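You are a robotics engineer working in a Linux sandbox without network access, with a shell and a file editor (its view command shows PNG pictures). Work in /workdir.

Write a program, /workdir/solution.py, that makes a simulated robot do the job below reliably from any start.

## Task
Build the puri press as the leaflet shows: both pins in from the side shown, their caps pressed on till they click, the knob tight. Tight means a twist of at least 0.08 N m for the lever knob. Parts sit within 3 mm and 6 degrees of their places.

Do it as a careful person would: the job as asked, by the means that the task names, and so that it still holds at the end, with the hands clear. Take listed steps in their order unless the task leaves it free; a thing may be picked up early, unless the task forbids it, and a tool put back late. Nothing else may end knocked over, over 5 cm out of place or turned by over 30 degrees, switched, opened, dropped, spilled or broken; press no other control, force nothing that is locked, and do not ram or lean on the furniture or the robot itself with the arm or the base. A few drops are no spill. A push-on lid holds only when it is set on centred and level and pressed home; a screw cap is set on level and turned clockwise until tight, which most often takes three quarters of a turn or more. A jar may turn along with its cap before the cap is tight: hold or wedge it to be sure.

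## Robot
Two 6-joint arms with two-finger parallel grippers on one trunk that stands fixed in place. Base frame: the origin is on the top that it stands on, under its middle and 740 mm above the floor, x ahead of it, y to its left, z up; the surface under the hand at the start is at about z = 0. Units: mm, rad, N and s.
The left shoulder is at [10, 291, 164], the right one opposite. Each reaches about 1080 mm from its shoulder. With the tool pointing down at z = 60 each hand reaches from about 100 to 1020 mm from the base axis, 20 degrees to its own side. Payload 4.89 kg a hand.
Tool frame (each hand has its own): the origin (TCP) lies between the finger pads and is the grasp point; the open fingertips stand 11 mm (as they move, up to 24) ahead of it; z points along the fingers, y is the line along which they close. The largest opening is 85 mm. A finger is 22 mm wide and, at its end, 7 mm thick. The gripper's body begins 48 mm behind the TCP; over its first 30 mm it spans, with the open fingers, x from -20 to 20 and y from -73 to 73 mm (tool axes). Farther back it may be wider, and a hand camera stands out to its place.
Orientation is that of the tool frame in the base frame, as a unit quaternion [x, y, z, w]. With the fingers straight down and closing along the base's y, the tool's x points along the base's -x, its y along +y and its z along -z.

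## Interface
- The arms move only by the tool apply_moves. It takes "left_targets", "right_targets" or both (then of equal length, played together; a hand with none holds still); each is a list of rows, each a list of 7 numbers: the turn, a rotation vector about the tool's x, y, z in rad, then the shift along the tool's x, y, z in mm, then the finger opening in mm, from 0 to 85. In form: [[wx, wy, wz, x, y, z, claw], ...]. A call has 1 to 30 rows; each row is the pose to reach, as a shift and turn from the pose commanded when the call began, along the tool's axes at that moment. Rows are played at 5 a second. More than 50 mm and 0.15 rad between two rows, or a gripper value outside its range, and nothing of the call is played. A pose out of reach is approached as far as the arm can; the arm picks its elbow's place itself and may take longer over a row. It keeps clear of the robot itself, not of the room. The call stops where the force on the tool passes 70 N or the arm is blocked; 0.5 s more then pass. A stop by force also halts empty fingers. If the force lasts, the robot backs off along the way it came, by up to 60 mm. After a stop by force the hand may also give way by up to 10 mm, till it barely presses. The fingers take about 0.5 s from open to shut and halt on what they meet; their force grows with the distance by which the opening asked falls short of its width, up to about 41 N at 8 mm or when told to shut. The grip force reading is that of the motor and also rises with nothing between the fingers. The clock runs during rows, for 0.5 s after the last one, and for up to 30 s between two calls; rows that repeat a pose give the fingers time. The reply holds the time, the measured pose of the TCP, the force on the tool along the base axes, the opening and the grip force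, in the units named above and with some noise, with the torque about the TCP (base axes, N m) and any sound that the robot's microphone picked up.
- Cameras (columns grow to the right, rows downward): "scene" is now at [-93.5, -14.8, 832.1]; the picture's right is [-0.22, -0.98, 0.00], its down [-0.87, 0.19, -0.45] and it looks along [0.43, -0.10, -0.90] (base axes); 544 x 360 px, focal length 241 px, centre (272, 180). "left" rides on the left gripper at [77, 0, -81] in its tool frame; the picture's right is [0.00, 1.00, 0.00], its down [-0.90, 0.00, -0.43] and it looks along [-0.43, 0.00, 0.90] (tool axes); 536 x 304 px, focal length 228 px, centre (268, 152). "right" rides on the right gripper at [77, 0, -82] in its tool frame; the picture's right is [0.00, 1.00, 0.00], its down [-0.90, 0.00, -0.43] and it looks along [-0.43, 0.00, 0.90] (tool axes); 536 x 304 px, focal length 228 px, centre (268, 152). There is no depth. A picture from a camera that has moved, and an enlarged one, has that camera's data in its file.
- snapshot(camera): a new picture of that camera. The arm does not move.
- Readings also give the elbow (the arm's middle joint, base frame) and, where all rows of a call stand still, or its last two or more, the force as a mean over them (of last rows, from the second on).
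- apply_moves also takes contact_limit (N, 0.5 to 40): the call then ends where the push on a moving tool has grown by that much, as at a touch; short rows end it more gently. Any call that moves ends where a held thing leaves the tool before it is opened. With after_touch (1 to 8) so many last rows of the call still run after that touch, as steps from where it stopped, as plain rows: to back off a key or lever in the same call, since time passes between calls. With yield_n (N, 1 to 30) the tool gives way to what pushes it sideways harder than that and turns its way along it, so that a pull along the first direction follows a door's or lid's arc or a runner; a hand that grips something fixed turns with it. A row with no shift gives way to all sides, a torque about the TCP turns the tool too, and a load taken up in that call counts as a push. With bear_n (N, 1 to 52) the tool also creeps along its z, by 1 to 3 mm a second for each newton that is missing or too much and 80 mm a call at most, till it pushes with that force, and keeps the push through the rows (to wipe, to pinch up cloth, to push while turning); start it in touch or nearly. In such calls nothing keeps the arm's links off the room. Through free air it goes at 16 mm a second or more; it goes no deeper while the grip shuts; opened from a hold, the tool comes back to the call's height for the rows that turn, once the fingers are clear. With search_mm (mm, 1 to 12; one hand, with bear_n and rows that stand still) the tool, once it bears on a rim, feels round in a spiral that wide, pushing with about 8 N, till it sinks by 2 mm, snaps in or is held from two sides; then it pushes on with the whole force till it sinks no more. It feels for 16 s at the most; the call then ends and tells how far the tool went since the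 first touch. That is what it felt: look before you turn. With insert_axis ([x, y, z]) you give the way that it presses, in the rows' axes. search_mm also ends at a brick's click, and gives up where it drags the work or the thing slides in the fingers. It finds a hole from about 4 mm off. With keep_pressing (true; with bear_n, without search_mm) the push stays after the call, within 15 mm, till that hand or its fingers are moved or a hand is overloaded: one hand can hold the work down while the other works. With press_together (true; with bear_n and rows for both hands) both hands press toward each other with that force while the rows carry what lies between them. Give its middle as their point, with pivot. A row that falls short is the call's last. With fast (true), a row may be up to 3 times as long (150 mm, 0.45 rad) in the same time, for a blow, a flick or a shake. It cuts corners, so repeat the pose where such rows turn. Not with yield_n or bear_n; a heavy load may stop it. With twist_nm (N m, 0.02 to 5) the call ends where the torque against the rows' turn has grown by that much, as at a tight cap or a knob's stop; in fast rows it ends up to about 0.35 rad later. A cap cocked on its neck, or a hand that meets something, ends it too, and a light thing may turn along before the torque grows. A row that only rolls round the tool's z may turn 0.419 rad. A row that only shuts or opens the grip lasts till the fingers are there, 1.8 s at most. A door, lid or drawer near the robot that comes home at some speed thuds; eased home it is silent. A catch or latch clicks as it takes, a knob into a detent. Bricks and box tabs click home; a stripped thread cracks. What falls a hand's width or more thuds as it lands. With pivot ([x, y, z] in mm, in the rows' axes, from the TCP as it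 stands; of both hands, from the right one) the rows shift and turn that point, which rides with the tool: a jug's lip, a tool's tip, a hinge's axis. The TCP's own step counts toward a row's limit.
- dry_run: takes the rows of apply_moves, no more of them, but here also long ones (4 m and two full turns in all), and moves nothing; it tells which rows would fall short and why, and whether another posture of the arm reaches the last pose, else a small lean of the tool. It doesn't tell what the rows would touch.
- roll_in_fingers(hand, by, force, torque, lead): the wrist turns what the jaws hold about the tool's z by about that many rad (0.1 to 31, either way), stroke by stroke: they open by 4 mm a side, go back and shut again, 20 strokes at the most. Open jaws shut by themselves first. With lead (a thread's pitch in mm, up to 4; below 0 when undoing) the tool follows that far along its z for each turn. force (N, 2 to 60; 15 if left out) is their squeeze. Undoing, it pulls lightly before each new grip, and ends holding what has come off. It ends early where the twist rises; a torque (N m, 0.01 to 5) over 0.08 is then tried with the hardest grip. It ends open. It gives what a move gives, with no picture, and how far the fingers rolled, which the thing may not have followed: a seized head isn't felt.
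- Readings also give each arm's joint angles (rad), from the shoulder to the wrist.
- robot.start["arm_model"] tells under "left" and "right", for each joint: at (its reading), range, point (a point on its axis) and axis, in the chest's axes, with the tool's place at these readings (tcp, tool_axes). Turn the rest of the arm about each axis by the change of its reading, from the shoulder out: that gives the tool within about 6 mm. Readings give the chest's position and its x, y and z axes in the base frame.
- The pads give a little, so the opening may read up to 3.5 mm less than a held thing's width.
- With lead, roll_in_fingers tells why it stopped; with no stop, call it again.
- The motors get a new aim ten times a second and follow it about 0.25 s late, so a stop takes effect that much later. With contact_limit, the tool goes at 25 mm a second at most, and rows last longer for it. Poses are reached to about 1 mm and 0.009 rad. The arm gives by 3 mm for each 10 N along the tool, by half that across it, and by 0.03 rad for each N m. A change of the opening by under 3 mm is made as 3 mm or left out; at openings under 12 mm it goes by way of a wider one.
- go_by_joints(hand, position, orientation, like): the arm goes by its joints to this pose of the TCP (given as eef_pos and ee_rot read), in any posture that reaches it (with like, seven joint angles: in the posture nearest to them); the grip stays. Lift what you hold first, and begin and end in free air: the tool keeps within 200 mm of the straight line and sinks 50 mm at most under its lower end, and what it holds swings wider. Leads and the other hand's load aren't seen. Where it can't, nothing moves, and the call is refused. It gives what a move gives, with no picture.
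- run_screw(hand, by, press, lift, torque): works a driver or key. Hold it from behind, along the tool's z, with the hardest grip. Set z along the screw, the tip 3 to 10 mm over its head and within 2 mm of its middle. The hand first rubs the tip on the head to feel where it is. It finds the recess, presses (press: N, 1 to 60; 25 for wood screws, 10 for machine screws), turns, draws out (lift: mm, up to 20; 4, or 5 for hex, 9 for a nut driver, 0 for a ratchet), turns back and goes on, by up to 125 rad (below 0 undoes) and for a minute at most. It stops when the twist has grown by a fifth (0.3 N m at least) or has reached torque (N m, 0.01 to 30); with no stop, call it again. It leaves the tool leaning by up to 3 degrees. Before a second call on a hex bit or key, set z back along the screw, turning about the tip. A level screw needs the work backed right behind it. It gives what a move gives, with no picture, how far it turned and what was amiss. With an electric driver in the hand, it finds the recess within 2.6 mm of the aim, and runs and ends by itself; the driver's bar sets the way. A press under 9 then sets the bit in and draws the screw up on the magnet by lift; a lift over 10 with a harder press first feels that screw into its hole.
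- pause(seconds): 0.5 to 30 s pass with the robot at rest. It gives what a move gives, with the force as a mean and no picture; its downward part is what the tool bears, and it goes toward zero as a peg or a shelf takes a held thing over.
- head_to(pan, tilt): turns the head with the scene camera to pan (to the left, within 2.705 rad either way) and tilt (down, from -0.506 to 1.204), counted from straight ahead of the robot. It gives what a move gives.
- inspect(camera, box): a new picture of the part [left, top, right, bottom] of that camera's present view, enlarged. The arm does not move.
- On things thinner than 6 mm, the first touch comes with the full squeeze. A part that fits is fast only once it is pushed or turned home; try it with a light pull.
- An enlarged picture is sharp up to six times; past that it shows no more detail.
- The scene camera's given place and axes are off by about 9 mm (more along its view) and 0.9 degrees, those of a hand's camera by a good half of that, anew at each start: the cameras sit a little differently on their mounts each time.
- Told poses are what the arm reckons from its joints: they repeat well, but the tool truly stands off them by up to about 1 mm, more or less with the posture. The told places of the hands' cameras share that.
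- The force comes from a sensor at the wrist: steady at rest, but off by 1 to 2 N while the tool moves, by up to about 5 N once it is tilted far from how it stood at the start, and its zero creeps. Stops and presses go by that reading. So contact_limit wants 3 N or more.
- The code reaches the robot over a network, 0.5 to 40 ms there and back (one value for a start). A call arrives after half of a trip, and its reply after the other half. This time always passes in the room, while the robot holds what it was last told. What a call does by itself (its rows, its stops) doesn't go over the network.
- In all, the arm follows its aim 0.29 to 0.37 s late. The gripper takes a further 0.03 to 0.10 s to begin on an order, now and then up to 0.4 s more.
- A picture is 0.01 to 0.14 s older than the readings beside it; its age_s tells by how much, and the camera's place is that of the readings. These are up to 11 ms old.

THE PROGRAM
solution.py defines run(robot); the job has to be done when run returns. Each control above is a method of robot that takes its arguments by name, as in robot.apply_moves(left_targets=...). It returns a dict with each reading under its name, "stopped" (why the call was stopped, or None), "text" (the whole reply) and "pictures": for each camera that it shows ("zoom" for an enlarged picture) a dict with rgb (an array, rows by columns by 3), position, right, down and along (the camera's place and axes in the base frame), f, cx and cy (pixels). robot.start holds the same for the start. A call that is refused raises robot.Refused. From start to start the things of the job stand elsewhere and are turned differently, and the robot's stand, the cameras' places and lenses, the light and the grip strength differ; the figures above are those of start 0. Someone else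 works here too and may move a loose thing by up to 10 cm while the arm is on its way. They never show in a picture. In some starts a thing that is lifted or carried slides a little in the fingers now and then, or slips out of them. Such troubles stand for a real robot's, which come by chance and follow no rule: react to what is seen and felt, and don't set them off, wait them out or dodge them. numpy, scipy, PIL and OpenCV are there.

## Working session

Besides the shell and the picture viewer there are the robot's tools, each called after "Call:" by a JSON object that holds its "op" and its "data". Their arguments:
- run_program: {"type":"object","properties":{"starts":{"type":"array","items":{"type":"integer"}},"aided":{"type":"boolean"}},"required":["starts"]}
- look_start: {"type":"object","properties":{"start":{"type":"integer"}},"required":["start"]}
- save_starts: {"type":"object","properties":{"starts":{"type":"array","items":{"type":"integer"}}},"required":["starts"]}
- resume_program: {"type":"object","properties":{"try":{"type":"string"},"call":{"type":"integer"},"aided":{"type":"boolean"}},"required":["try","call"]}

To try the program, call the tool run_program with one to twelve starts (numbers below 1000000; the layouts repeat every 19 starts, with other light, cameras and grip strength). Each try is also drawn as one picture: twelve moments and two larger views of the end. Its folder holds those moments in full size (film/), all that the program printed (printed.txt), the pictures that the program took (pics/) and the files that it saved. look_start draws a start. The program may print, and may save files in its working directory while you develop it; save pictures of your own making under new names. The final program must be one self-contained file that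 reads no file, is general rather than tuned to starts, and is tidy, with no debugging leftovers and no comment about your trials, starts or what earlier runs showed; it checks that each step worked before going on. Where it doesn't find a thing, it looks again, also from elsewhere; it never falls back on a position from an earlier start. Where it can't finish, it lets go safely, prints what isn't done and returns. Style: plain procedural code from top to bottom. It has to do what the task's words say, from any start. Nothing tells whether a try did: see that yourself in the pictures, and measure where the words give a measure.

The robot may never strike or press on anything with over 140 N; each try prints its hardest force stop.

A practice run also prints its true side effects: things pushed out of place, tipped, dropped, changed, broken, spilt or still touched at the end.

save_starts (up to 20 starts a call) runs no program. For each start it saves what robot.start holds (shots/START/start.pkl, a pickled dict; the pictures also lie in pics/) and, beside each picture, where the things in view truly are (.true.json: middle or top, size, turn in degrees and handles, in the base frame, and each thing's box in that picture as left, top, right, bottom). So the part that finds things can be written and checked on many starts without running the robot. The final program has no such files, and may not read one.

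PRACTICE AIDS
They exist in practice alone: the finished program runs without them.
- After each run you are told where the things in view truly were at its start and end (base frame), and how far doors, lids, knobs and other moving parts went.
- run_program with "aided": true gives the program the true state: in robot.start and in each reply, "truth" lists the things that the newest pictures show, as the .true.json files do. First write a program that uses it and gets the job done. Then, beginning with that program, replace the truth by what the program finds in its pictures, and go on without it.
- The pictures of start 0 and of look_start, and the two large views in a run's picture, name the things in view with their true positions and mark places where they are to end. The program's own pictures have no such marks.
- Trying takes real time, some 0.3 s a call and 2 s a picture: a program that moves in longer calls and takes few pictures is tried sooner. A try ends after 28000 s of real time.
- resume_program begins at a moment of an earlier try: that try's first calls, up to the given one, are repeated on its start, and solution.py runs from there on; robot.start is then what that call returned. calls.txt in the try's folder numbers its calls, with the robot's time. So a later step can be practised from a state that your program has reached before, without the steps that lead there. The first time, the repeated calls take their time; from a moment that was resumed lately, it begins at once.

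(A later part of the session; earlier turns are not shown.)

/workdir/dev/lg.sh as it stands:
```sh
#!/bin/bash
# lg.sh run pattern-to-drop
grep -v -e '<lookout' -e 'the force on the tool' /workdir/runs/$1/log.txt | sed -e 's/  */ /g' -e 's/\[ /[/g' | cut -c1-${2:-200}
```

```bash
cd /workdir; dev/lg.sh 046_start310005 200 | grep -v -e '<settle' -e '<take_note stop' -e '<identify' -e '<plan_pick' | awk '/FAR PIN 0/{f=1} f' | cut -c1-190; grep -h -A1 ' lift ' runs/046*/log.txt | grep -v '^--' | sed 's/  */ /g' | paste - - | sed 's/opening.*F\[/F[/' | awk '{$1="";$2="";print}' | sort | head -60
```

```text
 274.0 733 build FAR PIN 0
 305.1 792 <feel left short 0.0 F[0.4 -0.5 -0.3]
 306.6 796 lift far pin empty [-0.1 -0.4 -0.3] now [-1. -0.6 -0.1]
 309.4 804 <pick_up opening 15.5 grip 45.1 F[0.2 -0.1 -0.9]
 309.4 804 line_up far pin
 316.4 826 <measure far pin rel [0.18 -50.07 3.78] rot [0.01 0. 1. ] base [282.63 -1.26 11.33] 0.28 sh [0.55 0.6 0.69 0.72] off 0.35 inhand [-0.21 0.66 -0.22] 0.000 d017
 323.1 847 <measure far pin rel [-0.43 0.27 59.67] rot [-0.01 -0.01 1. ] base [282.77 -0.95 11.57] 0.05 sh [0.46 0.63 0.72 0.79] off 0.27 inhand [-0.06 0.75 -0.18] 0.004 d018
 328.5 858 <feel left short 0.0 F[0. 0.1 -1.2]
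 328.5 862 <measure far pin rel [0.04 -0.09 40.01] rot [0. -0. 1.] base [282.78 -1.29 11.83] 0.25 sh [0.48 0.65 0.68 0.63] off 0.20 inhand [-0.1 1.01 -0.33] -0.001 d019
 333.9 874 <feel left short 0.0 F[0.1 -0.2 -1.1]
 333.9 877 <measure far pin rel [0.67 0.92 5.2 ] rot [0. 0.02 1. ] base [282.78 -0.95 12. ] 0.07 sh [0.53 0.67 0.54 0.43] off 0.19 inhand [-0.14 1.37 -0.16] -0.020 d020
 339.9 888 check far pin
 339.9 892 <measure far pin rel [0.09 0.59 5.52] rot [-0.02 0.01 1. ] base [282.29 -1.38 11.98] 0.02 sh [0.65 0.63 0.75 0.58] off 0.48 d021
 339.9 892 build FAR CAP 0
 367.2 946 <feel right short 0.0 F[-0.1 0.1 0.4]
 370.7 954 lift far cap empty [-0.2 0.1 -0.2] now [0.2 0.2 0.1]
 373.5 964 <pick_up opening 17.7 grip 44.8 F[-0.1 0.4 -0.7]
 373.5 964 line_up far cap
 382.2 991 <measure far cap rel [0.55 50.3 -0.1 ] rot [0. -0.04 1. ] base [281.79 -1.22 11.51] 0.13 sh [0.6 0.62 0.65 0.67] off 0.48 inhand [-0.34 -0.69 -1.14] -0.035 d024
 387.3 1008 <measure far cap rel [0.52 -0.2 16.42] rot [-0. -0. 1.] base [281.61 -1.15 11.72] 0.19 sh [0.6 0.52 0.66 0.69] off 0.16 inhand [-0.62 -0.7 -1.04] -0.039 d025
 399.3 1047 <feel left short 5.0 F[0.5 -0.1 0.2]
 399.3 1047 <brace left [374. 58. 54.] z[0. -0.52 -0.85] x[-0. 0.85 -0.52] dry 102
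 401.6 1054 <feel right short 8.0 F[-0.2 -0.1 0.4]
 409.8 1095 <take_note None ['heard: snap'] FL[-1.8 20.7 0.5] FR[-1.2 -19.1 5. ]
 410.9 1099 <squeeze True FL[0.7 14.4 2.1] FR[-0.6 -8.3 3.4]
 423.1 1130 check far cap
 423.1 1134 <measure far cap rel [0.13 0.87 1.25] rot [0.02 -0.04 1. ] base [282.17 -3.49 11.86] -2.30 sh [0.54 0.61 0.82 0.66] off 0.41 d026
 423.1 1134 build LEVER 0
 442.9 1173 <survey base [282.62 -2.95 11.45] -2.41 sh [0.47 0.42] d027
 469.0 1222 <feel right short 0.0 F[0.2 0.4 0.5]
 472.4 1229 lift lever empty [0. 0.5 0.3] now [-0.6 -0.6 3. ]
 475.3 1237 <pick_up opening 16.1 grip 45.0 F[0.2 0.4 -1.9]
 475.3 1237 line_up lever
 481.1 1254 <measure lever rel [0.36 -0.13 50.02] rot [-0.01 0.01 0. ] base [282.47 -2.9 11.84] -2.52 sh [0.69 0.73 0.79 0.63] off 0.21 mid 0.1 inhand [0.59 -0.65 -1.13] 0.009 d030
 483.6 1263 <measure lever rel [0.76 -0.09 25.52] rot [-0. -0. 0.] base [282.19 -2.54 12.43] -2.41 sh [0.73 0.55 0.78 0.65] off 0.26 mid 0.1 inhand [0.82 -0.81 -1.26] 0.007 d031
 490.6 1280 <feel right short 3.1 F[0.3 0.1 -1.4]
 490.6 1280 <lower right height 0.1 F[0.3 0.1 -1.4]
 490.6 1284 <measure lever rel [0.73 -0.07 0.13] rot [-0. -0. -0.] base [282.33 -2.59 12.31] -2.41 sh [0.74 0.59 0.78 0.57] off 0.31 mid -0.2 inhand [0.32 -0.67 -1.14] 0.005 d032
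 494.6 1292 check lever
 494.6 1295 <measure lever rel [0.66 0. 0.06] rot [-0.01 0. 0. ] base [282.86 -2.65 11.45] -2.42 sh [0.67 0.65 0.76 0.65] off 0.61 mid 0.1 d033
 494.6 1295 build NEAR PIN 0
 519.8 1344 <feel left short 0.0 F[-0.2 -0.2 -0.4]
 521.2 1348 lift near pin empty [-0.7 -0.5 -0.7] now [-0.5 -0.3 -0.4]
 524.1 1356 <pick_up opening 15.5 grip 45.1 F[-0.3 -0.1 -1.5]
 524.1 1356 line_up near pin
 535.2 1393 <measure near pin rel [1.27 -49.76 5.12] rot [-0. -0.02 1. ] base [283.08 -2.59 11.42] -2.42 sh [0.5 0.61 0.76 0.72] off 0.41 inhand [0.63 0.42 -0.09] 0.023 d036
 541.2 1411 <measure near pin rel [-0.06 0.19 59.4 ] rot [0. 0. 1.] base [283.08 -3.07 11.62] -2.57 sh [0.37 0.71 0.66 0.67] off 0.68 inhand [0.47 0.43 -0.08] 0.013 d037
 545.5 1421 <feel left short 0.0 F[-1.2 -0.1 -0.8]
 545.5 1425 <measure near pin rel [0.72 0.09 39.94] rot [0. -0.01 1. ] base [283.25 -2.59 11.77] -2.36 sh [0.51 0.66 0.7 0.43] off 0.44 inhand [0.6 0.69 -0.08] 0.020 d038
 550.6 1437 <feel left short 0.0 F[-0.8 0.1 -1.3]
 550.6 1441 <measure near pin rel [0.33 -0.86 4.66] rot [-0. -0.01 1. ] base [283.26 -2.42 11.73] -2.27 sh [0.48 0.61 0.52 0.59] off 0.36 inhand [0.69 0.5 -0.53] 0.024 d039
 554.9 1451 check near pin
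 554.9 1454 <measure near pin rel [0.01 0.78 4.43] rot [0.02 0.02 1. ] base [282.99 -2.35 12.29] -2.25 sh [0.72 0.68 0.69 0.74] off 0.72 d040
 554.9 1454 build NEAR CAP 0
 579.8 1497 <feel right short 0.0 F[-0.6 1.2 0.6]
 583.7 1505 lift near cap empty [-0.5 0.9 1. ] now [-1.2 0.6 5.7]
 586.5 1513 <pick_up opening 17.7 grip 44.1 F[-0.7 1.4 0.6]
 586.5 1513 line_up near cap
 593.9 1534 <measure near cap rel [1.71 53.12 -1.03] rot [0.01 0. 1. ] base [282.89 -2.95 11.49] -2.37 sh [0.7 0.67 0.69 0.76] off 0.35 inhand [-0.65 -0.53 -1.18] 0.002 d043
 599.2 1549 <measure near cap rel [0.56 0.28 16.81] rot [0.01 -0. 1. ] base [282.48 -2.82 11.69] -2.45 sh [0.7 0.53 0.69 0.65] off 0.26 inhand [-0.65 -0.14 -1.23] 0.000 d044
 610.5 1582 <feel left short 7.3 F[-0.4 -0.3 0. ]
 610.5 1582 <brace left [193. 61. 77.] z[-0.02 -0.52 -0.85] x[0.03 0.85 -0.52] dry 167
 613.0 1589 <feel right short 7.2 F[0.3 0.5 0. ]
 620.2 1621 <take_note None ['heard: snap'] FL[0.6 23.3 3.4] FR[-2.3 -15.7 5.8]
 621.2 1625 <squeeze True FL[0.4 9.3 1.4] FR[-0.4 -5.3 3.3]
 634.3 1654 check near cap
 634.3 1658 <measure near cap rel [0.09 0.05 0.99] rot [0.01 0.02 1. ] base [282.47 -4.09 11.93] -1.21 sh [0.69 0.72 0.76 0.73] off 0.48 d045
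 634.3 1658 build KNOB 0
 652.8 1692 <survey base [282.17 -3.98 11.44] -1.13 sh [0.52 0.46] d046
 679.0 1743 <feel right short 0.0 F[0.2 0.5 0.2]
 681.6 1749 lift knob empty [0.7 1. 0.1] now [0.3 0.4 0.3]
 684.5 1756 <pick_up opening 31.6 grip 45.3 F[0.3 0.2 -0.6]
 684.5 1756 line_up knob
 692.2 1779 <measure knob rel [0.73 -0.76 50.67] rot [0.01 -0. 1. ] base [282.17 -3.98 11.44] -1.13 sh [0.74 0.62 0.86 0.76] off 0.60 inhand [0.58 -0.81 -0.62] 0.001 d049
 695.4 1787 <measure knob rel [0.59 0.53 16.57] rot [-0. 0. 1.] base [282.17 -3.98 11.44] -1.13 sh [0.8 0.64 0.86 0.78] off 0.56 inhand [0.7 -0.83 -0.9 ] 0.006 d050
 700.2 1798 <feel right short 7.8 F[0.2 0.1 1.1]
 700.2 1798 <lower right height 7.8 F[0.2 0.1 1.1]
 866.7 2143 <take_note the twist at the wrist rose to the torque asked for [] FL[-0.6 0.8 0. ] FR[0.1 0.6 0.1]
 871.5 2151 check knob
 871.5 2154 <measure knob rel [-0.7 -1.76 -1.57] rot [-0.01 -0.02 1. ] base [282.17 -3.98 11.44] -1.13 sh [0.77 0.27 0.84 0.85] off 0.55 d051
 871.5 2154 true_up 0
 890.9 2184 <survey base [279.77 -2.16 10.91] -4.87 sh [0.54 0.48] d052
 890.9 2188 <measure plate rel [0.08 -0.24 0.35] rot [0. -0. -0.] base [279.66 -2.14 10.58] -4.84 sh [0.6 0.61 0.73 0.65] off 0.44 mid -0.2 d053
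 890.9 2193 <measure lever rel [-0.02 9.74 2.47] rot [0.09 0.01 -0.04] base [279.67 -2.02 10.56] -4.86 sh [0.63 0.59 0.36 0.32] off 0.46 mid 6.2 d054
 908.3 2213 <feel left short 0.0 F[-0.6 -0.2 -0.7]
 913.4 2225 <feel left short 2.7 F[0.5 1.4 -0.6]
 916.4 2230 !! true_up the lever sat askew
 916.4 2230 true_up 1
 930.9 2255 <survey base [279.43 -0.27 10.83] -7.44 sh [0.53 0.52] d055
 930.9 2259 <measure plate rel [0.24 -0.49 0.4 ] rot [-0. 0. -0.] base [279.48 -0.36 10.72] -7.40 sh [0.64 0.64 0.7 0.67] off 0.45 mid -0.5 d056
 930.9 2263 <measure lever rel [0.06 -0.83 0.07] rot [0.01 -0. 0.02] base [279.54 -0.31 10.81] -7.38 sh [0.64 0.63 0.7 0.8 ] off 0.43 mid 0.9 d057
 941.9 2275 end
  !! lift the knob slipped out of the fingers 592.6 1683 !! pick_up the knob slipped out of the fingers
  !! lift the lever slipped out of the fingers 458.5 1277 !! pick_up the lever slipped out of the fingers
  !! lift the plate slipped out of the fingers 122.0 425 !! pick_up the plate slipped out of the fingers
  !! lift the plate slipped out of the fingers 184.6 510 !! pick_up the plate slipped out of the fingers
  lift far cap empty [ 0.1 0.3 -0.6] now [ 0.4 0.3 -0.4] 321.2 897 <pick_up F[ 0.2 0.2 -0.5]
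  lift far cap empty [ 0.3 1.3 -0.6] now [1.4 1.2 0.1] 242.3 723 <pick_up F[ 0.4 1.2 -1.9]
  lift far cap empty [-0.2 0.1 -0.2] now [0.2 0.2 0.1] 373.5 964 <pick_up F[-0.1 0.4 -0.7]
  lift far cap empty [-0.5 0.4 0.9] now [ 1.2 -0.3 2.3] 248.3 754 <pick_up F[0.2 0. 0.1]
  lift far cap empty [-1.4 0.9 -0.1] now [-0.8 1.4 4.6] 246.1 740 <pick_up F[-1.3 1.4 -1. ]
  lift far cap empty [0. 0.5 0.8] now [0.3 0.4 1.4] 251.1 752 <pick_up F[-0.4 0.6 0.9]
  lift far cap empty [0.1 0.3 0.6] now [-0.1 0.4 1. ] 293.2 852 <pick_up F[-0.2 0.7 -0.4]
  lift far pin empty [ 0.4 -0.3 0.4] now [ 0.1 -0.2 0.5] 183.0 557 <pick_up F[ 0.3 0.2 -0.6]
  lift far pin empty [-0.1 -0.4 -0.3] now [-1. -0.6 -0.1] 309.4 804 <pick_up F[ 0.2 -0.1 -0.9]
  lift far pin empty [-1. -0.3 -0.1] now [-1. -0.7 -0.3] 182.6 547 <pick_up F[-0.4 -0.3 -0.8]
  lift far pin empty [-1.1 0.2 0.8] now [ 0.3 -0.1 0.2] 189.3 579 <pick_up F[-1.7 0.2 -1.1]
  lift far pin empty [-1.1 0.4 2.8] now [0.1 0.6 1.7] 186.8 578 <pick_up F[-1. 0.4 0.1]
  lift far pin empty [0.1 0.1 0.1] now [ 0. -0.2 0.3] 259.6 741 <pick_up F[ 0.6 0.2 -0.5]
  lift knob empty [ 0.2 0.3 -0.6] now [ 0. 0.5 -0.4] 667.0 1773 <pick_up F[ 0.7 0.5 -1.2]
  lift knob empty [-0.1 0.5 0.7] now [-0.6 0.4 0.9] 764.4 2007 <pick_up F[-0.3 0.6 -0.8]
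  lift knob empty [-0.2 -0.3 1.1] now [-0.3 -0.3 1.3] 916.9 2302 <pick_up F[ 0. -0.2 0. ]
  lift knob empty [-0.4 -0.3 -0.9] now [-1.5 0.4 1.9] 592.6 1683 !! take_note the knob slipped out of the fingers
  lift knob empty [-0.6 0. 0.3] now [-0.4 -0.5 0.4] 553.3 1571 <pick_up F[-0.1 0. -0.8]
  lift knob empty [-1.1 -0.3 -0.7] now [-0.5 -0.1 -0.9] 658.6 1823 <pick_up F[-0.4 0.1 -1.5]
  lift knob empty [0.4 0. 0.4] now [ 0. -0.2 0.4] 664.5 1811 <pick_up F[ 0.7 0.2 -0.4]
  lift knob empty [0.7 1. 0.1] now [0.3 0.4 0.3] 684.5 1756 <pick_up F[ 0.3 0.2 -0.6]
  lift lever empty [-0.2 0.5 0.7] now [0.1 0.1 1. ] 458.5 1277 !! take_note the lever slipped out of the fingers
  lift lever empty [-0.3 0.8 -0.8] now [ 0.2 0.3 -0.8] 408.5 1134 <pick_up F[ 0.2 0.8 -2.7]
  lift lever empty [-0.5 -0.2 -0.2] now [ 0.1 0.4 -0.6] 337.9 1001 <pick_up F[ 0. 0.3 -2.8]
  lift lever empty [-0.5 0. 0.2] now [0.1 0.8 0.4] 440.8 1252 <pick_up F[-0.1 0.6 -1.7]
  lift lever empty [-0.6 -0.4 0.3] now [-0.6 -0.4 1.1] 653.4 1689 <pick_up F[-0.9 -0.6 -1.4]
  lift lever empty [0. 0.1 0.2] now [-0.3 0.1 0.3] 340.7 1005 <pick_up F[-0.3 -0.4 -2.6]
  lift lever empty [0. 0.5 0.3] now [-0.6 -0.6 3. ] 475.3 1237 <pick_up F[ 0.2 0.4 -1.9]
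  lift lever empty [0.1 0.6 1. ] now [-0.2 0.4 0.8] 557.9 1492 <pick_up F[-0.2 0.5 -1. ]
  lift near cap empty [ 0. -0.2 0.6] now [-0.1 0. 1. ] 805.9 2067 <pick_up F[ 0.3 -0.1 0.8]
  lift near cap empty [ 1.1 -0.2 1.1] now [1.2 0.4 4.4] 552.0 1523 <pick_up F[ 1. 0. -0.2]
  lift near cap empty [-0.3 0.1 0. ] now [-0.5 -0.2 0. ] 453.9 1322 <pick_up F[-0.3 0.1 -0.2]
  lift near cap empty [-0.4 0. -0.5] now [-0.7 0.4 -0.5] 488.0 1412 <pick_up F[-0.2 -0.2 -1.5]
  lift near cap empty [-0.5 0.9 1. ] now [-1.2 0.6 5.7] 586.5 1513 <pick_up F[-0.7 1.4 0.6]
  lift near cap empty [0.4 1.3 0.1] now [0.2 2.1 0.8] 568.5 1533 <pick_up F[-0.2 1.1 -1.1]
  lift near pin empty [ 1.1 -1.9 0.1] now [ 1.6 -0.7 0.2] 426.2 1252 <pick_up F[ 1.3 -1.3 0. ]
  lift near pin empty [-0.6 0.5 0.1] now [-0.5 0.3 0.1] 391.6 1145 <pick_up F[-0.3 0.2 -0.9]
  lift near pin empty [-0.7 -0.5 -0.7] now [-0.5 -0.3 -0.4] 524.1 1356 <pick_up F[-0.3 -0.1 -1.5]
  lift near pin empty [-0.9 0.8 1.1] now [0.3 0.6 0.8] 492.7 1378 <pick_up F[-0.2 0.6 -0.5]
  lift near pin empty [-1. 0.1 0.8] now [-0.8 -0.2 1.1] 742.9 1927 <pick_up F[-0.3 -0.5 -0.2]
  lift near pin empty [-1.9 0.5 0.8] now [0.5 0.4 0.3] 706.9 1856 <pick_up F[-2. 0.4 -0.6]
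  lift near pin empty [0.3 0. 0.2] now [-0.1 0.1 0.7] 458.2 1253 <pick_up F[ 0.3 0.1 -0.7]
  lift plate empty [ 0.1 -0.6 0. ] now [-0.1 0.1 3.4] 127.2 407 <pick_up F[-0.3 -0.1 -4.7]
  lift plate empty [ 0.3 -0.3 -0.3] now [ 2. -1. -0.5] 251.9 663 <pick_up F[ 0.2 0.2 -5.3]
  lift plate empty [ 0.4 -0.1 0.5] now [ 0.9 -0.7 0.5] 122.0 425 !! take_note the plate slipped out of the fingers
  lift plate empty [-0.1 0.9 0.7] now [-0.2 0.6 1.9] 126.6 430 <pick_up F[-0.4 0.7 -4.9]
  lift plate empty [-0.3 0.1 0.2] now [ 0.2 -1. -0.4] 184.6 510 !! take_note the plate slipped out of the fingers
  lift plate empty [-0.4 -1. 0.3] now [-0.6 -0.6 -0.9] 125.3 399 <pick_up F[-0.4 0.2 -5.1]
  lift plate empty [-1. 0.5 0.6] now [-2.3 0.6 4.6] 130.4 438 <pick_up F[-1.3 -0.3 -5.1]
  lift plate empty [0.3 0.1 0.2] now [ 1.8 -0.3 0.3] 202.7 597 <pick_up F[ 0.4 0.2 -4.6]
```

```bash
cd /workdir && ls && cat build.sh && wc -l src/*.py && ls runs 2>/dev/null | tail -5; ls -d */ | head -50
```

```text
build.sh
dev
pics
runs
shots
solution.py
src
start0
#!/bin/bash
cd /workdir
if [ "$1" = final ]; then cat src/[a-e]_*.py > solution.py; else cat src/[a-e]_*.py src/z_dev.py > solution.py; fi
python -c "import solution" && python -m pyflakes solution.py 2>/dev/null; rm -rf __pycache__; wc -l solution.py
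  272 src/a_geo.py
  330 src/b_fit.py
  234 src/c_move.py
  178 src/d_find.py
  597 src/e_job.py
   97 src/z_dev.py
 1708 total
046_start310006
046_start310007
046_start310008
046_start310010
046_start310011
dev/
pics/
runs/
shots/
src/
start0/
```

```bash
cd /workdir && cat src/e_job.py
```

```text
# ---------------------------------------------------------------- picking up and putting down

# name: what it goes onto, its pose there, and how far before that it is lined up
STEPS = {
    "plate": ("base", frame([0, 0, 20]), 26),
    "far pin": ("base", frame([93.2, LUG, 31], turn(-np.pi / 2 * EX)), 59),
    "far cap": ("base", frame([93.2, -LUG, 30], turn(np.pi / 2 * EX)), 16),
    "lever": ("base", frame([-93.2, 0, 54.2]), 26),
    "near pin": ("base", frame([-93.2, LUG, 54.2], turn(-np.pi / 2 * EX)), 59),
    "near cap": ("base", frame([-93.2, -LUG, 53.2], turn(np.pi / 2 * EX)), 16),
    "knob": ("lever", frame([205.4, 0, 8]), 17),
}
# Ways to hold a part: the point between the pads, the roll about the part's x that puts the
# pads on it, its width there, and how far the fingertips reach past the point.
HOLDS = {
    "plate": [((15, 0, 17), 0, 18, 8)],
    "lever": [((x, 0, 0), roll * np.pi / 2, 16, 5) for roll in (0, 1, -1, 2) for x in (80, 105, 130, 160)],
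    "pin": [((0, 0, 13), 0, 16, 6), ((0, 0, -14.5), 0, 8, 3.5)],
    "cap": [((0, 0, 13), 0, 18, 6), ((0, 0, 8), np.pi / 2, 16, 4), ((0, 0, 11), 0, 18, 3), ((0, 0, 5), 0, 18, 3)],
    "knob": [((0, 0, 19), 0, 31, 6.5)],
}
# The end of a part that the hand's own camera is best on.
CAMERA_SIDE = {"plate": EX, "lever": -EX, "pin": EZ, "cap": EZ, "knob": 0 * EZ}
WEIGHT = {"plate": 5, "lever": 1.5}     # N; the other parts weigh next to nothing
PIN_SHORT = 5       # a pin is let go this far out; it is pushed home together with its cap


def goal(name):
    """The pose that the part is to have."""
    return where[STEPS[name][0]] @ STEPS[name][1]


def miss(name):
    """How far the part is from its place: across its way in, along it, and in angle."""
    T = inv(goal(name)) @ where[name]
    if kind(name) in ROUND:
        return norm(T[:2, 3]), T[2, 3], norm(swing(EZ, T[:3, 2]))
    return norm(T[:2, 3]), T[2, 3], norm(rotvec(T[:3, :3]))


def started(name):
    """Whether a pin is in its hole, a cap on its pin, or the knob on its stud."""
    across, along, angle = miss(name)
    return kind(name) in ROUND and across < 3.5 and angle < 0.25 and -4 < along < STEPS[name][2] - 5.5


def grips(name):
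    """The grips on a part. Each has the part's pose in the tool frame, the roll by which it is off
    upright, whether it suits the building, and a cost that ranks it."""
    what = kind(name)
    for rank, (point, roll, width, depth) in enumerate(HOLDS[what]):
        if what not in ROUND:
            turns = [(pitch, flip) for pitch in (14, 15, 16, 17, 18) for flip in (0, np.pi)]
        else:
            turns = [(pitch, 0) for pitch in ([0] if roll else range(-15, 17))]
        for pitch, flip in turns:
            R = turn(pitch * np.pi / 16 * EY) @ turn(flip * EZ) @ turn(roll * EX)
            suits = {"knob": pitch == 16, "cap": pitch in (8, 9), "pin": 6 <= abs(pitch) <= 9}.get(what, True)
            yield dict(pose=frame((fingertip(width) - depth) * EZ, R) @ frame(-np.array(point)),
                       point=point, width=width, roll=abs(roll), suits=suits and not (rank if what in ROUND else roll),
                       cost=0.1 * rank + 0.15 * (R[0] @ CAMERA_SIDE[what] < -0.1))


def stances(name, pose, grip):
    """The tool poses that hold the part at this pose with this grip, the most upright first."""
    spins, back = [0.0], inv(grip["pose"])
    if kind(name) in ROUND:
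        spins = np.arctan2(-pose[2, 1], -pose[2, 0]) - np.arctan2(back[1, 2], back[0, 2]) + np.arange(20) * np.pi / 10
    poses = [pose @ frame(R=turn(spin * EZ)) @ back for spin in spins]
    return sorted((T for T in poses if T[2, 2] < -0.45 and abs(T[2, 1]) < 0.8), key=lambda T: T[2, 2])


def strain(hand, T):
    """How awkward a tool pose is: 0 for straight down with the wrist in the middle of its range."""
    return 1 + T[2, 2] + 0.5 * abs(T[2, 1]) + 0.1 * abs(T[0, 2]) + 0.02 * abs(wrist_turn(hand, T))


def above(T):
    """Where the tool comes from to take or leave a thing at this pose."""
    return moved(T, 10 * EZ - 40 * T[:3, 2])


def has_room(name, grip, T, floor):
    """Whether the hand has the room to come, hold the part with the tool at this pose, and go."""
    return all(lowest(shape, T) > floor + 0.5
               and room(shape, T, [name]) > 0.8 and room(shape, (T + above(T)) / 2, [name]) > 0.8
               for shape in (gripper(grip["width"]), gripper(grip["width"] + 12)))


def workable(hand, name, grip, T, floor, also=(), spare=5):
    """Whether hand and arm can hold the part with the tool at this pose, with some reach to spare,
    and go to the other poses."""
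    poses = [above(T), moved(T, spare * T[:3, 2]), moved(T, 10 * EZ), *also]
    return has_room(name, grip, T, floor) and attainable(hand, poses)


def in_hand(name):
    """The grip on a held part as it was last seen."""
    return dict(held[name]["grip"], pose=held[name]["pose"])


def snagged(T):
    """How like a failed grip the one at this tool pose is."""
    near = [np.exp(-(norm(at(T, 20 * EZ) - at(snag, 20 * EZ)) / 16) ** 2) for snag in snags]
    return np.dot(near, [0.3 + 0.3 * (T[:3, 1] @ snag[:3, 1]) ** 2 for snag in snags])


def pick_options(hand, name):
    """Grips with their tool poses, the easiest first and those near a failed one last."""
    options = [(grip, T) for grip in grips(name) for T in stances(name, where[name], grip)]
    return sorted(options, key=lambda option: option[0]["cost"] + strain(hand, option[1]) + snagged(option[1]))


def floor_under(name):
    return min(lowest(SHAPES[kind(name)], where[name]), BOARD)


def build_stance(hand, name, grip):
    """The tool pose in which the hand puts the part on with this grip, or None."""
    place = goal(name) @ frame(PIN_SHORT * EZ * (kind(name) == "pin"))
    for T in sorted(stances(name, place, grip), key=lambda T: strain(hand, T))[:8]:
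        if workable(hand, name, grip, T, BOARD, [moved(T, STEPS[name][2] * place[:3, 2])]):
            return T
    return None


def free_spot(hand, name):
    """A bare spot where the plate lay; for the hand from the other side, one that is easy to reach."""
    spots = link["free spot"] + lattice((45, 45, 0), 22.5)
    liked = link["free spot"] + np.array([25, 25 * SIDE[hand], 0]) * (nearer_hand(link["free spot"]) != hand)
    crowd = [gap(SHAPES[kind(n)], at(inv(T), spots)) for n, T in where.items() if n != name]
    return spots[np.argmax(np.minimum(np.min(crowd, 0), 70) - 0.1 * norm(spots - liked, axis=1))]


def rest_options(hand, name, grip, rests):
    """Tool poses that lay the part on a free spot in one of these ways, the best first."""
    free, options = free_spot(hand, name), []
    handy = unit(free - middle("base")) if name == "knob" else goal(name)[:3, 2]
    for rank, (lie, _) in enumerate(rests):
        for yaw in np.arange(4) * np.pi / 2:
            R = turn(yaw * EZ) @ turn(lie)
            pose = frame(free - R @ MIDDLE[kind(name)], R)
            pose[2, 3] += BOARD - lowest(SHAPES[kind(name)], pose)
            as_now = norm(middle(name) - free) < 30 and R[:, 2] @ where[name][:3, 2] > 0.9 and name not in held
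            if room(SHAPES[kind(name)], pose, [name]) > 3:
                cost = rank + as_now - 0.2 * R[:, 2] @ handy
                options += [(cost + strain(hand, T), T) for T in stances(name, pose, grip)]
    return [T for _, T in sorted(options, key=lambda option: option[0])[:10]]


def rest_stance(hand, name, grip, rests, floor=BOARD - 3):
    return next((T for T in rest_options(hand, name, grip, rests) if workable(hand, name, grip, T, floor)), None)


def plan_pick(name):
    """The hand, grip and tool pose to pick the part up with, and where to lay it down again
    if it can't be built in with any grip that it offers now."""
    nearer, floor, rests = nearer_hand(middle(name)), floor_under(name), RESTS[kind(name)]
    builder = {"pin": "left", "cap": "right"}.get(kind(name), nearer)
    go_home(OTHER[builder])
    for grip, T in pick_options(builder, name):
        if (grip["suits"] or name == "lever") and workable(builder, name, grip, T, floor):
            if grip["roll"] or started(name) or build_stance(builder, name, grip) is not None:
                return builder, grip, T, None
    now = np.argmin([norm(turn(lie)[2] - where[name][2, :3]) if kind(name) not in ROUND
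                     else abs(turn(lie)[2, 2] - where[name][2, 2]) for lie, _ in rests])
    for choice in (rests[:1], rests[1:2] if name == "knob" and now == 3 else rests[now:now + 1]):
        for hand, spare in ((nearer, 5), (OTHER[nearer], 5), (nearer, 0)):
            go_home(OTHER[hand])
            for grip, T in pick_options(hand, name):
                if has_room(name, grip, T, floor) and rest_options(hand, name, grip, choice):
                    if workable(hand, name, grip, T, floor, spare=spare):
                        rest = rest_stance(hand, name, grip, choice)
                        if rest is not None:
                            return hand, grip, T, rest
    raise Setback(f"no hand can get at the {name}")


def pick_up(hand, name, grip, T, views):
    """Takes a last look from close above, grips the part and lifts it, or takes it from the other hand."""
    planned, in_place = where[name], started(name)
    set_fingers(hand, grip["width"] + 14)
    travel(hand, above(T))
    view = look(hand, middle(name), SPREAD[kind(name)] + 12)
    if not identify(views + [view], name, middle(name), 10) or match([view], name, where[name])[1] < 0.5 * SEEN:
        raise Setback(f"the {name} isn't where it was")
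    new = with_spin(name, where[name], grip["pose"], T)
    if norm((new - T)[:3, :3]) > 0.4 or norm(middle(name) - middle(name, planned)) > 8:
        raise Setback(f"the {name} lies otherwise than it seemed")
    T = new
    move(hand, above(T), moved(T, -28 * T[:3, 2]))
    empty = force(hand)
    short = feel(hand, T, 6, 3)
    if not short:
        settle(hand, T)
    if norm((tool(hand) - T)[:3, 3]) > 2.5:
        snags.append(T)
        shift(hand, above(T)[:3, 3] - T[:3, 3])
        raise Setback(f"the fingers didn't get down to the {name}")
    if short:
        shift(hand, -T[:3, 2])
    set_fingers(hand, 0)
    if not -4.5 < opening(hand) - grip["width"] < 2.5:
        snags.append(T)
        let_go(hand, grip["width"])
        raise Setback(f"the fingers didn't close on the {name}")
    giver, pose = held.get(name), grip["pose"].copy()
    pose[:3, 3] += (inv(tool(hand)) @ T)[:3, 3] * [1, 0, 1]
    held[name] = dict(hand=hand, grip=grip, pose=pose)
    where[name] = tool(hand) @ pose
    if giver:
        let_go(giver["hand"], giver["grip"]["width"])
    elif not in_place:
        lift(hand, name, empty)


def lift(hand, name, empty):
    """Lifts a gripped part, unless it is so heavy that the fingers must have its rest as well."""
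    T, width = tool(hand), held[name]["grip"]["width"]
    move(hand, moved(T, 5 * EZ))
    if (empty - force(hand))[2] > WEIGHT.get(name, 0) + 6:
        snags.append(T)
        move(hand, T)
        let_go(hand, width)
        raise Setback(f"the {name} doesn't come free")
    move(hand, moved(T, 10 * EZ), above(T), stride=12)


def with_spin(name, pose, in_hand, like):
    """The tool pose that has the part at this pose; for a round part, the one most like the given one."""
    if kind(name) in ROUND:
        R = pose[:3, :3].T @ like[:3, :3] @ in_hand[:3, :3]
        pose = pose @ frame(R=turn(np.arctan2(R[1, 0] - R[0, 1], R[0, 0] + R[1, 1]) * EZ))
    return pose @ inv(in_hand)


def let_go(hand, width):
    """Opens the fingers from this width and draws them back."""
    for name in loads(hand):
        del held[name]
    set_fingers(hand, width + 12)
    move(hand, above(tool(hand)), stride=15)


def lower(hand, T, beyond):
    """Lowers the load till it touches. Tells how far above T that was."""
    feel(hand, moved(T, -beyond * EZ), 3.5, 1.5)
    return (tool(hand) - T)[2, 3]


def put_down(name, T):
    hand, width = held[name]["hand"], held[name]["grip"]["width"]
    travel(hand, above(T))
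    move(hand, moved(T, 10 * EZ), stride=15)
    lower(hand, T, 15)
    let_go(hand, width)


def lay_aside(name):
    """Lays a held part down on the board."""
    hand = held[name]["hand"]
    go_home(OTHER[hand])
    rest = rest_stance(hand, name, in_hand(name), RESTS[kind(name)], BOARD - 8)
    if rest is None:
        raise Setback(f"there is nowhere to lay the {name}")
    put_down(name, rest)


def hand_over(name):
    """Passes a part that lay on its side or back to the other hand, a quarter turn more upright."""
    giver, roll = held[name]["hand"], held[name]["grip"]["roll"]
    taker, place = OTHER[giver], np.array([max(middle("base")[0], 290), 0, 130])
    go_home(taker)
    for yaw in (0, np.pi):
        R = turn(-SIDE[giver] * np.pi / 4 * EX) @ turn(yaw * EZ) @ DOWN
        offer = frame(place - R @ middle(name, held[name]["pose"]), R)
        for grip in sorted(grips(name), key=lambda grip: grip["cost"]):
            for T in stances(name, offer @ held[name]["pose"], grip):
                if (grip["roll"] < roll and apart(gripper(30), offer, gripper(30), T) > 12
                        and has_room(name, grip, T, BOARD) and attainable(giver, [offer])):
                    travel(giver, offer)
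                    if attainable(taker, [above(T), T]):
                        return pick_up(taker, name, grip, T, [look(giver, middle(name), SPREAD[name])])
    raise Setback(f"the {name} can't be passed from hand to hand")


def fetch(name):
    """Gets the part into a hand with a grip that suits the building."""
    for _ in range(4):
        views = locate(name)
        place = middle(name)
        try:
            hand, grip, T, rest = plan_pick(name)
            pick_up(hand, name, grip, T, views)
        except Setback:
            doubts.append(place)
            raise
        doubts.clear()
        if rest is None:
            while held[name]["grip"]["roll"]:
                hand_over(name)
            return
        put_down(name, rest)
    raise Setback(f"the {name} won't lie right")


# ---------------------------------------------------------------- building

def joint(name):
    """The point at which the part meets the base."""
    return at(goal(name), [93.2, 0, 11] if name == "plate" else [0, 0, 0])


def track(views, name, axes, play, reach):
    """The pose of a thing that has most likely not moved, and its match."""
    results = [home_in(views, name, where[name], axes, play, 0)]
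    if results[0][1] < SURE + 0.1:
        evidence, share, pose = home_in(views, name, where[name], axes, 3 * np.array(play), reach)
        results.append((evidence - 3 - 0.2 * abs(evidence), share, pose))
    return best(results)[2], best(results)[1]


def measure(name, point, radius):
    """Fits the part and what it goes onto to a picture from each hand."""
    views, under = [look(hand, point, radius) for hand in SIDE], STEPS[name][0]
    guesses = {under: (np.eye(3), [1.5, 1.5, 0.65, 0.2, 0.2, 1]), name: (np.eye(3), [2, 2, 2, 3, 3, 3])}
    if name in held:
        guesses[name] = (tool(held[name]["hand"])[:3, :3], [3, 0.6, 3, 0.5, 8, 0.5])
    for view in views:
        if under == "base" and name in loads(OTHER[view["camera"]]):
            align(view, under)
    for thing, (axes, play) in guesses.items():
        pose, share = track(views, thing, axes, play, 8)
        if share < 0.7 * SEEN:
            raise Setback(f"the {thing} isn't to be seen where it should be")
        guesses[thing] = (pose, axes, play)
    poses = fit(views, guesses, [1, 0.7, 0.5])
    place_base(poses.get("base", where["base"]))
    where.update(poses)
    if name in held:
        held[name]["pose"] = inv(tool(held[name]["hand"])) @ where[name]


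def aim(name, before=0.0):
    """The tool pose that has the held part so far before its place, as the things stand now."""
    return with_spin(name, goal(name) @ frame(before * EZ), held[name]["pose"], tool(held[name]["hand"]))


def survey(attempt):
    """Fits the base anew to pictures of the whole of it, from the empty hands on both sides."""
    centre, hands = middle("base") + 20 * EZ, [hand for hand in SIDE if not loads(hand)]
    go_home(*hands)
    for hand in hands:
        lookout(hand, centre, -SIDE[hand] * (np.pi / 2 + 0.2 * (attempt % 4)), 0.6, 300, "base", "plate", "lever")
    pose, share = track([look(hand, centre, 110) for hand in hands], "base", np.eye(3), [3, 3, 0.5, 0.1, 0.1, 3], 12)
    if share > SEEN:
        place_base(pose)


def watch(hand, name, attempt):
    """Brings the free hand to where its camera sees the part go on."""
    outward = np.sign((joint(name) - middle("base"))[0])
    bearing = -SIDE[hand] * (np.pi / 2 + outward * (0.35, -0.35, 0.7, 0)[attempt % 4])
    lookout(hand, joint(name), bearing, 0.85, 290, name, STEPS[name][0])


def line_up(name, attempt):
    """Brings the held part in front of its place and corrects till both cameras see it in line."""
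    hand, lead, small = held[name]["hand"], STEPS[name][2], kind(name) in ROUND
    go_home(OTHER[hand])
    T = build_stance(hand, name, in_hand(name))
    if T is None:
        raise Setback(f"the {name} can't be brought to its place")
    travel(hand, moved(T, 50 * EZ))
    watch(OTHER[hand], name, attempt)
    measure(name, joint(name) + 25 * EZ, 65 if small else 100)
    for _ in range(5):
        T = aim(name, lead)
        shallow = fingertip(opening(hand)) - at(held[name]["pose"], held[name]["grip"]["point"])[2] < 2.5
        if (shallow and small) or norm((T - tool(hand))[:3, :3]) > 0.45 or not has_room(name, in_hand(name), T, BOARD):
            lay_aside(name)
            raise Setback(f"the {name} has shifted too far in the fingers")
        tip = at(inv(goal(name)), joint(name)) - lead * EZ
        off = at(inv(goal(name)) @ where[name], tip) - tip
        if norm(off[:2]) < 1.2 and abs(off[2] - lead) < 6:
            return settle(hand, T)
        over = moved(T, max((tool(hand) - T)[2, 3], 0) * EZ)
        move(hand, *([over, T] if norm(over - T) > 10 else [T]), stride=5, contact_limit=8)
        measure(name, joint(name) + min(lead / 2, 15) * goal(name)[:3, 2], 45 if small else 60)
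    raise Setback(f"the {name} won't line up")


def withdraw(name):
    """Draws a part that has caught back to where it was lined up."""
    hand = held[name]["hand"]
    shift(hand, (STEPS[name][2] - miss(name)[1]) * goal(name)[:3, 2], 8)
    raise Setback(f"the {name} caught on its way in")


def lay_on(name):
    """Lowers plate or lever between its lugs, and lets go once its eye is seen to be down."""
    hand, tip = held[name]["hand"], at(inv(goal(name)), joint(name))
    short = lower(hand, aim(name), 3)
    measure(name, joint(name), 60)
    if short > 2.5 or (at(where[name], tip) - joint(name))[2] > 5:
        withdraw(name)
    let_go(hand, held[name]["grip"]["width"])


def push_pin(name):
    """Pushes the pin in by stages, and looks after each whether the base has given way."""
    hand = held[name]["hand"]
    for before, T in [(d, aim(name, d)) for d in (40, PIN_SHORT) if miss(name)[1] > d]:
        short = feel(hand, T, 5)
        measure(name, joint(name), 60)
        if max(short, miss(name)[1] - before) > 3:
            withdraw(name)
    let_go(hand, held[name]["grip"]["width"])


def brace(hand, point):
    """Brings the shut fingertips against the point on the hinge's line, from the hand's own side."""
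    axes, side = where["base"][:3, :3], SIDE[hand]
    set_fingers(hand, 0)
    for lean in (0, 0.3, -0.3, 0.55):
        for tilt in (0.4, 0.55, 0.3, 0.15):
            for facing in (1, -1):
                R = axes @ turn(lean * EY) @ turn(-side * tilt * EX) @ turn(-facing * side * np.pi / 2 * EZ) @ DOWN
                T = frame(point - R @ [-11 * facing, 0, fingertip(0) - 2], R)
                before, beyond = (moved(T, side * d * axes[:, 1]) for d in (8, -PIN_SHORT - 5))
                high = moved(before, 40 * EZ)
                if (clearance(hand, before) > 2 and apart(gripper(0), beyond, *hand_shape(OTHER[hand])) > 14
                        and reaches(hand, [high, before, beyond]) and route(hand, high)):
                    travel(hand, high)
                    move(hand, before, stride=15)
                    return feel(hand, beyond, 3.5, 1.2)
    raise Setback(f"the {hand} hand can't get behind the hinge")


def squeeze(name):
    """Closes both hands in along the hinge till the cap clicks, and eases off again."""
    axis, link["heard"], done = where["base"][:3, 1], "", 0.0
    before = force("left")
    while "snap" not in link["heard"] and done < 12 and (force("left") - before) @ axis < 30:
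        play({hand: [moved(tool(hand), -1.2 * side * axis)] * 2 for hand, side in SIDE.items()})
        done += 1.2
    if "snap" in link["heard"]:
        fast.append(name)
    push = np.clip((force("left") - before) @ axis, 0, 40)
    play({hand: [moved(tool(hand), 0.15 * push * side * axis)] * 2 for hand, side in SIDE.items()})


def press_cap(name):
    """The left fingertips back the pin's head while the right hand presses the cap on."""
    axis, width = where["base"][:3, 1], held[name]["grip"]["width"]
    try:
        brace("left", at(where[name.replace("cap", "pin")], 16 * EZ))
        if feel("right", aim(name), 4, 1.2) > 8.5:
            withdraw(name)
        squeeze(name)
        let_go("right", width)
        if name not in fast:
            brace("right", at(goal(name), 20 * EZ))
            squeeze(name)
            shift("right", 40 * EZ - 6 * axis)
    finally:
        if norm(tool("left")[:3, 3] - joint(name)) < 130:
            move("left", moved(tool("left"), 6 * axis), moved(tool("left"), 8 * axis + 45 * EZ), stride=15)
    if name not in fast:
        raise Setback(f"the {name} didn't click")


def screw_knob(name):
    """Sets the knob on its stud and turns it down till it takes nearly twice the twist asked for."""
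    hand, grip = held[name]["hand"], held[name]["grip"]
    if lower(hand, aim(name), 0) > 10.3:
        withdraw(name)
    del held[name]
    set_fingers(hand, 42)
    settle(hand, with_spin(name, goal(name) @ frame(7 * EZ), grip["pose"], tool(hand)))
    for _ in range(6):
        stopped = take_note(link["robot"].roll_in_fingers(hand=hand, by=15, force=15, torque=0.15, lead=1.25))
        claw[hand] = round(opening(hand))
        if stopped:
            break
    where[name] = goal(name)
    if "torque asked for" in (stopped or ""):
        fast.append(name)
    let_go(hand, 34)
    if name not in fast:
        raise Setback("the knob didn't come tight")


def check(name, attempt):
    """Looks from both hands whether the part sits on its place."""
    for hand in SIDE:
        if norm(tool(hand)[:3, 3] - joint(name)) > 330 or (attempt and name in fast):
            watch(hand, name, attempt)
    measure(name, joint(name), 90 if kind(name) not in ROUND else 50)
    limits = (3, PIN_SHORT + 5, 0.17) if kind(name) == "pin" else (2.5, 2.8, 0.1)
    if (np.abs(miss(name)) > limits).any():
        raise Setback(f"the {name} doesn't sit right")


def build(name, attempt):
    """Puts one part on. On a further attempt it first looks round, and now and then grips anew."""
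    if attempt:
        take_stock(0.5 * (attempt % 3))
    if attempt or (built and kind(built[-1]) == "cap"):     # pressing a cap on may turn the base
        survey(attempt)
    if name in held and (attempt % 2 == 0 or build_stance(held[name]["hand"], name, in_hand(name)) is None):
        lay_aside(name)
    if name in fast:
        where[name] = goal(name)
    else:
        if name not in held:
            fetch(name)
        hand = held[name]["hand"]
        if not started(name):
            line_up(name, attempt)
        {"pin": push_pin, "cap": press_cap, "knob": screw_knob}.get(kind(name), lay_on)(name)
        watch(OTHER[hand], name, attempt)
    check(name, attempt)
    built.append(name)


def true_up(attempt):
    """Looks over the whole press. Plate and lever have play in their hinges; one that sits off
    its place is taken by its bar and set right."""
    survey(attempt)
    for name, tips in (("plate", (15, 0, 12)), ("lever", (108, 0, -4))):
        measure(name, middle("base") + 20 * EZ, 120)
        if norm((middle(name) - middle(name, goal(name)))[:2]) > 2:
            hand = list(SIDE)[attempt % 2]
            T, right = (pose @ frame(tips + fingertip(17) * EZ, DOWN) for pose in (where[name], goal(name)))
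            go_home(OTHER[hand])
            set_fingers(hand, 32)
            travel(hand, moved(T, 60 * EZ))
            if not feel(hand, T, 6, 4):
                settle(hand, T)
                set_fingers(hand, 0)
                feel(hand, moved(right, (tool(hand) - right)[2, 3] * EZ), 6, 1)
                where[name] = goal(name)
            let_go(hand, 20)
            raise Setback(f"the {name} sat askew")


def prepare(attempt):
    """Finds everything. The place of the plate, which is the first to go, serves to lay parts on."""
    calibrate(attempt)
    take_stock(0.5 * attempt)
    if "plate" not in where:
        raise Setback("the plate isn't to be seen")
    link["free spot"] = middle("plate") * [1, 1, 0] + BOARD * EZ


def persist(step, attempts):
    """Tries a step till it works. Tells whether it did."""
    for attempt in range(attempts):
        try:
            step(attempt)
            return True
        except (Setback, link["robot"].Refused) as setback:
            print(f"Setback: {setback}.")
    return False


def clear_hands(attempt):
    """Lays down what is still held, at worst right where it is, and takes the hands away."""
    for name in list(held):
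        hand, width = held[name]["hand"], held[name]["grip"]["width"]
        if attempt == 0:
            lay_aside(name)
        else:
            lower(hand, tool(hand), tool(hand)[2, 3])
            let_go(hand, width)
    for hand in SIDE:
        if attempt:
            shift(hand, 40 * EZ)
        go_home(hand)


def run(robot):
    """Finds everything, builds the parts on in the leaflet's order, and looks the press over."""
    link.update(robot=robot, reading=robot.start, heard="")
    for camera, picture in robot.start["pictures"].items():
        place = inv(tool(camera)) @ told(picture) if camera in SIDE else told(picture)
        lens[camera] = dict(place=place, f=picture["f"], centre=np.array([picture["cx"], picture["cy"]]))
        mount[camera] = np.zeros(6)
    claw.update(left=85, right=85)
    for hand in SIDE:
        high = frame([*tool(hand)[:2, 3], max(tool(hand)[2, 3], 370)], tool(hand)[:3, :3])
        play({hand: steps(hand, [high, moved(home(hand), 70 * EZ)])})
    done = persist(prepare, 4) and all(persist(partial(build, name), 10) for name in STEPS) and persist(true_up, 4)
    persist(clear_hands, 3)
    missing = [name for name in STEPS if name not in built] or ["setting plate and lever straight"]
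    print("The press is built." if done else f"Not done: {', '.join(missing)}.")
```

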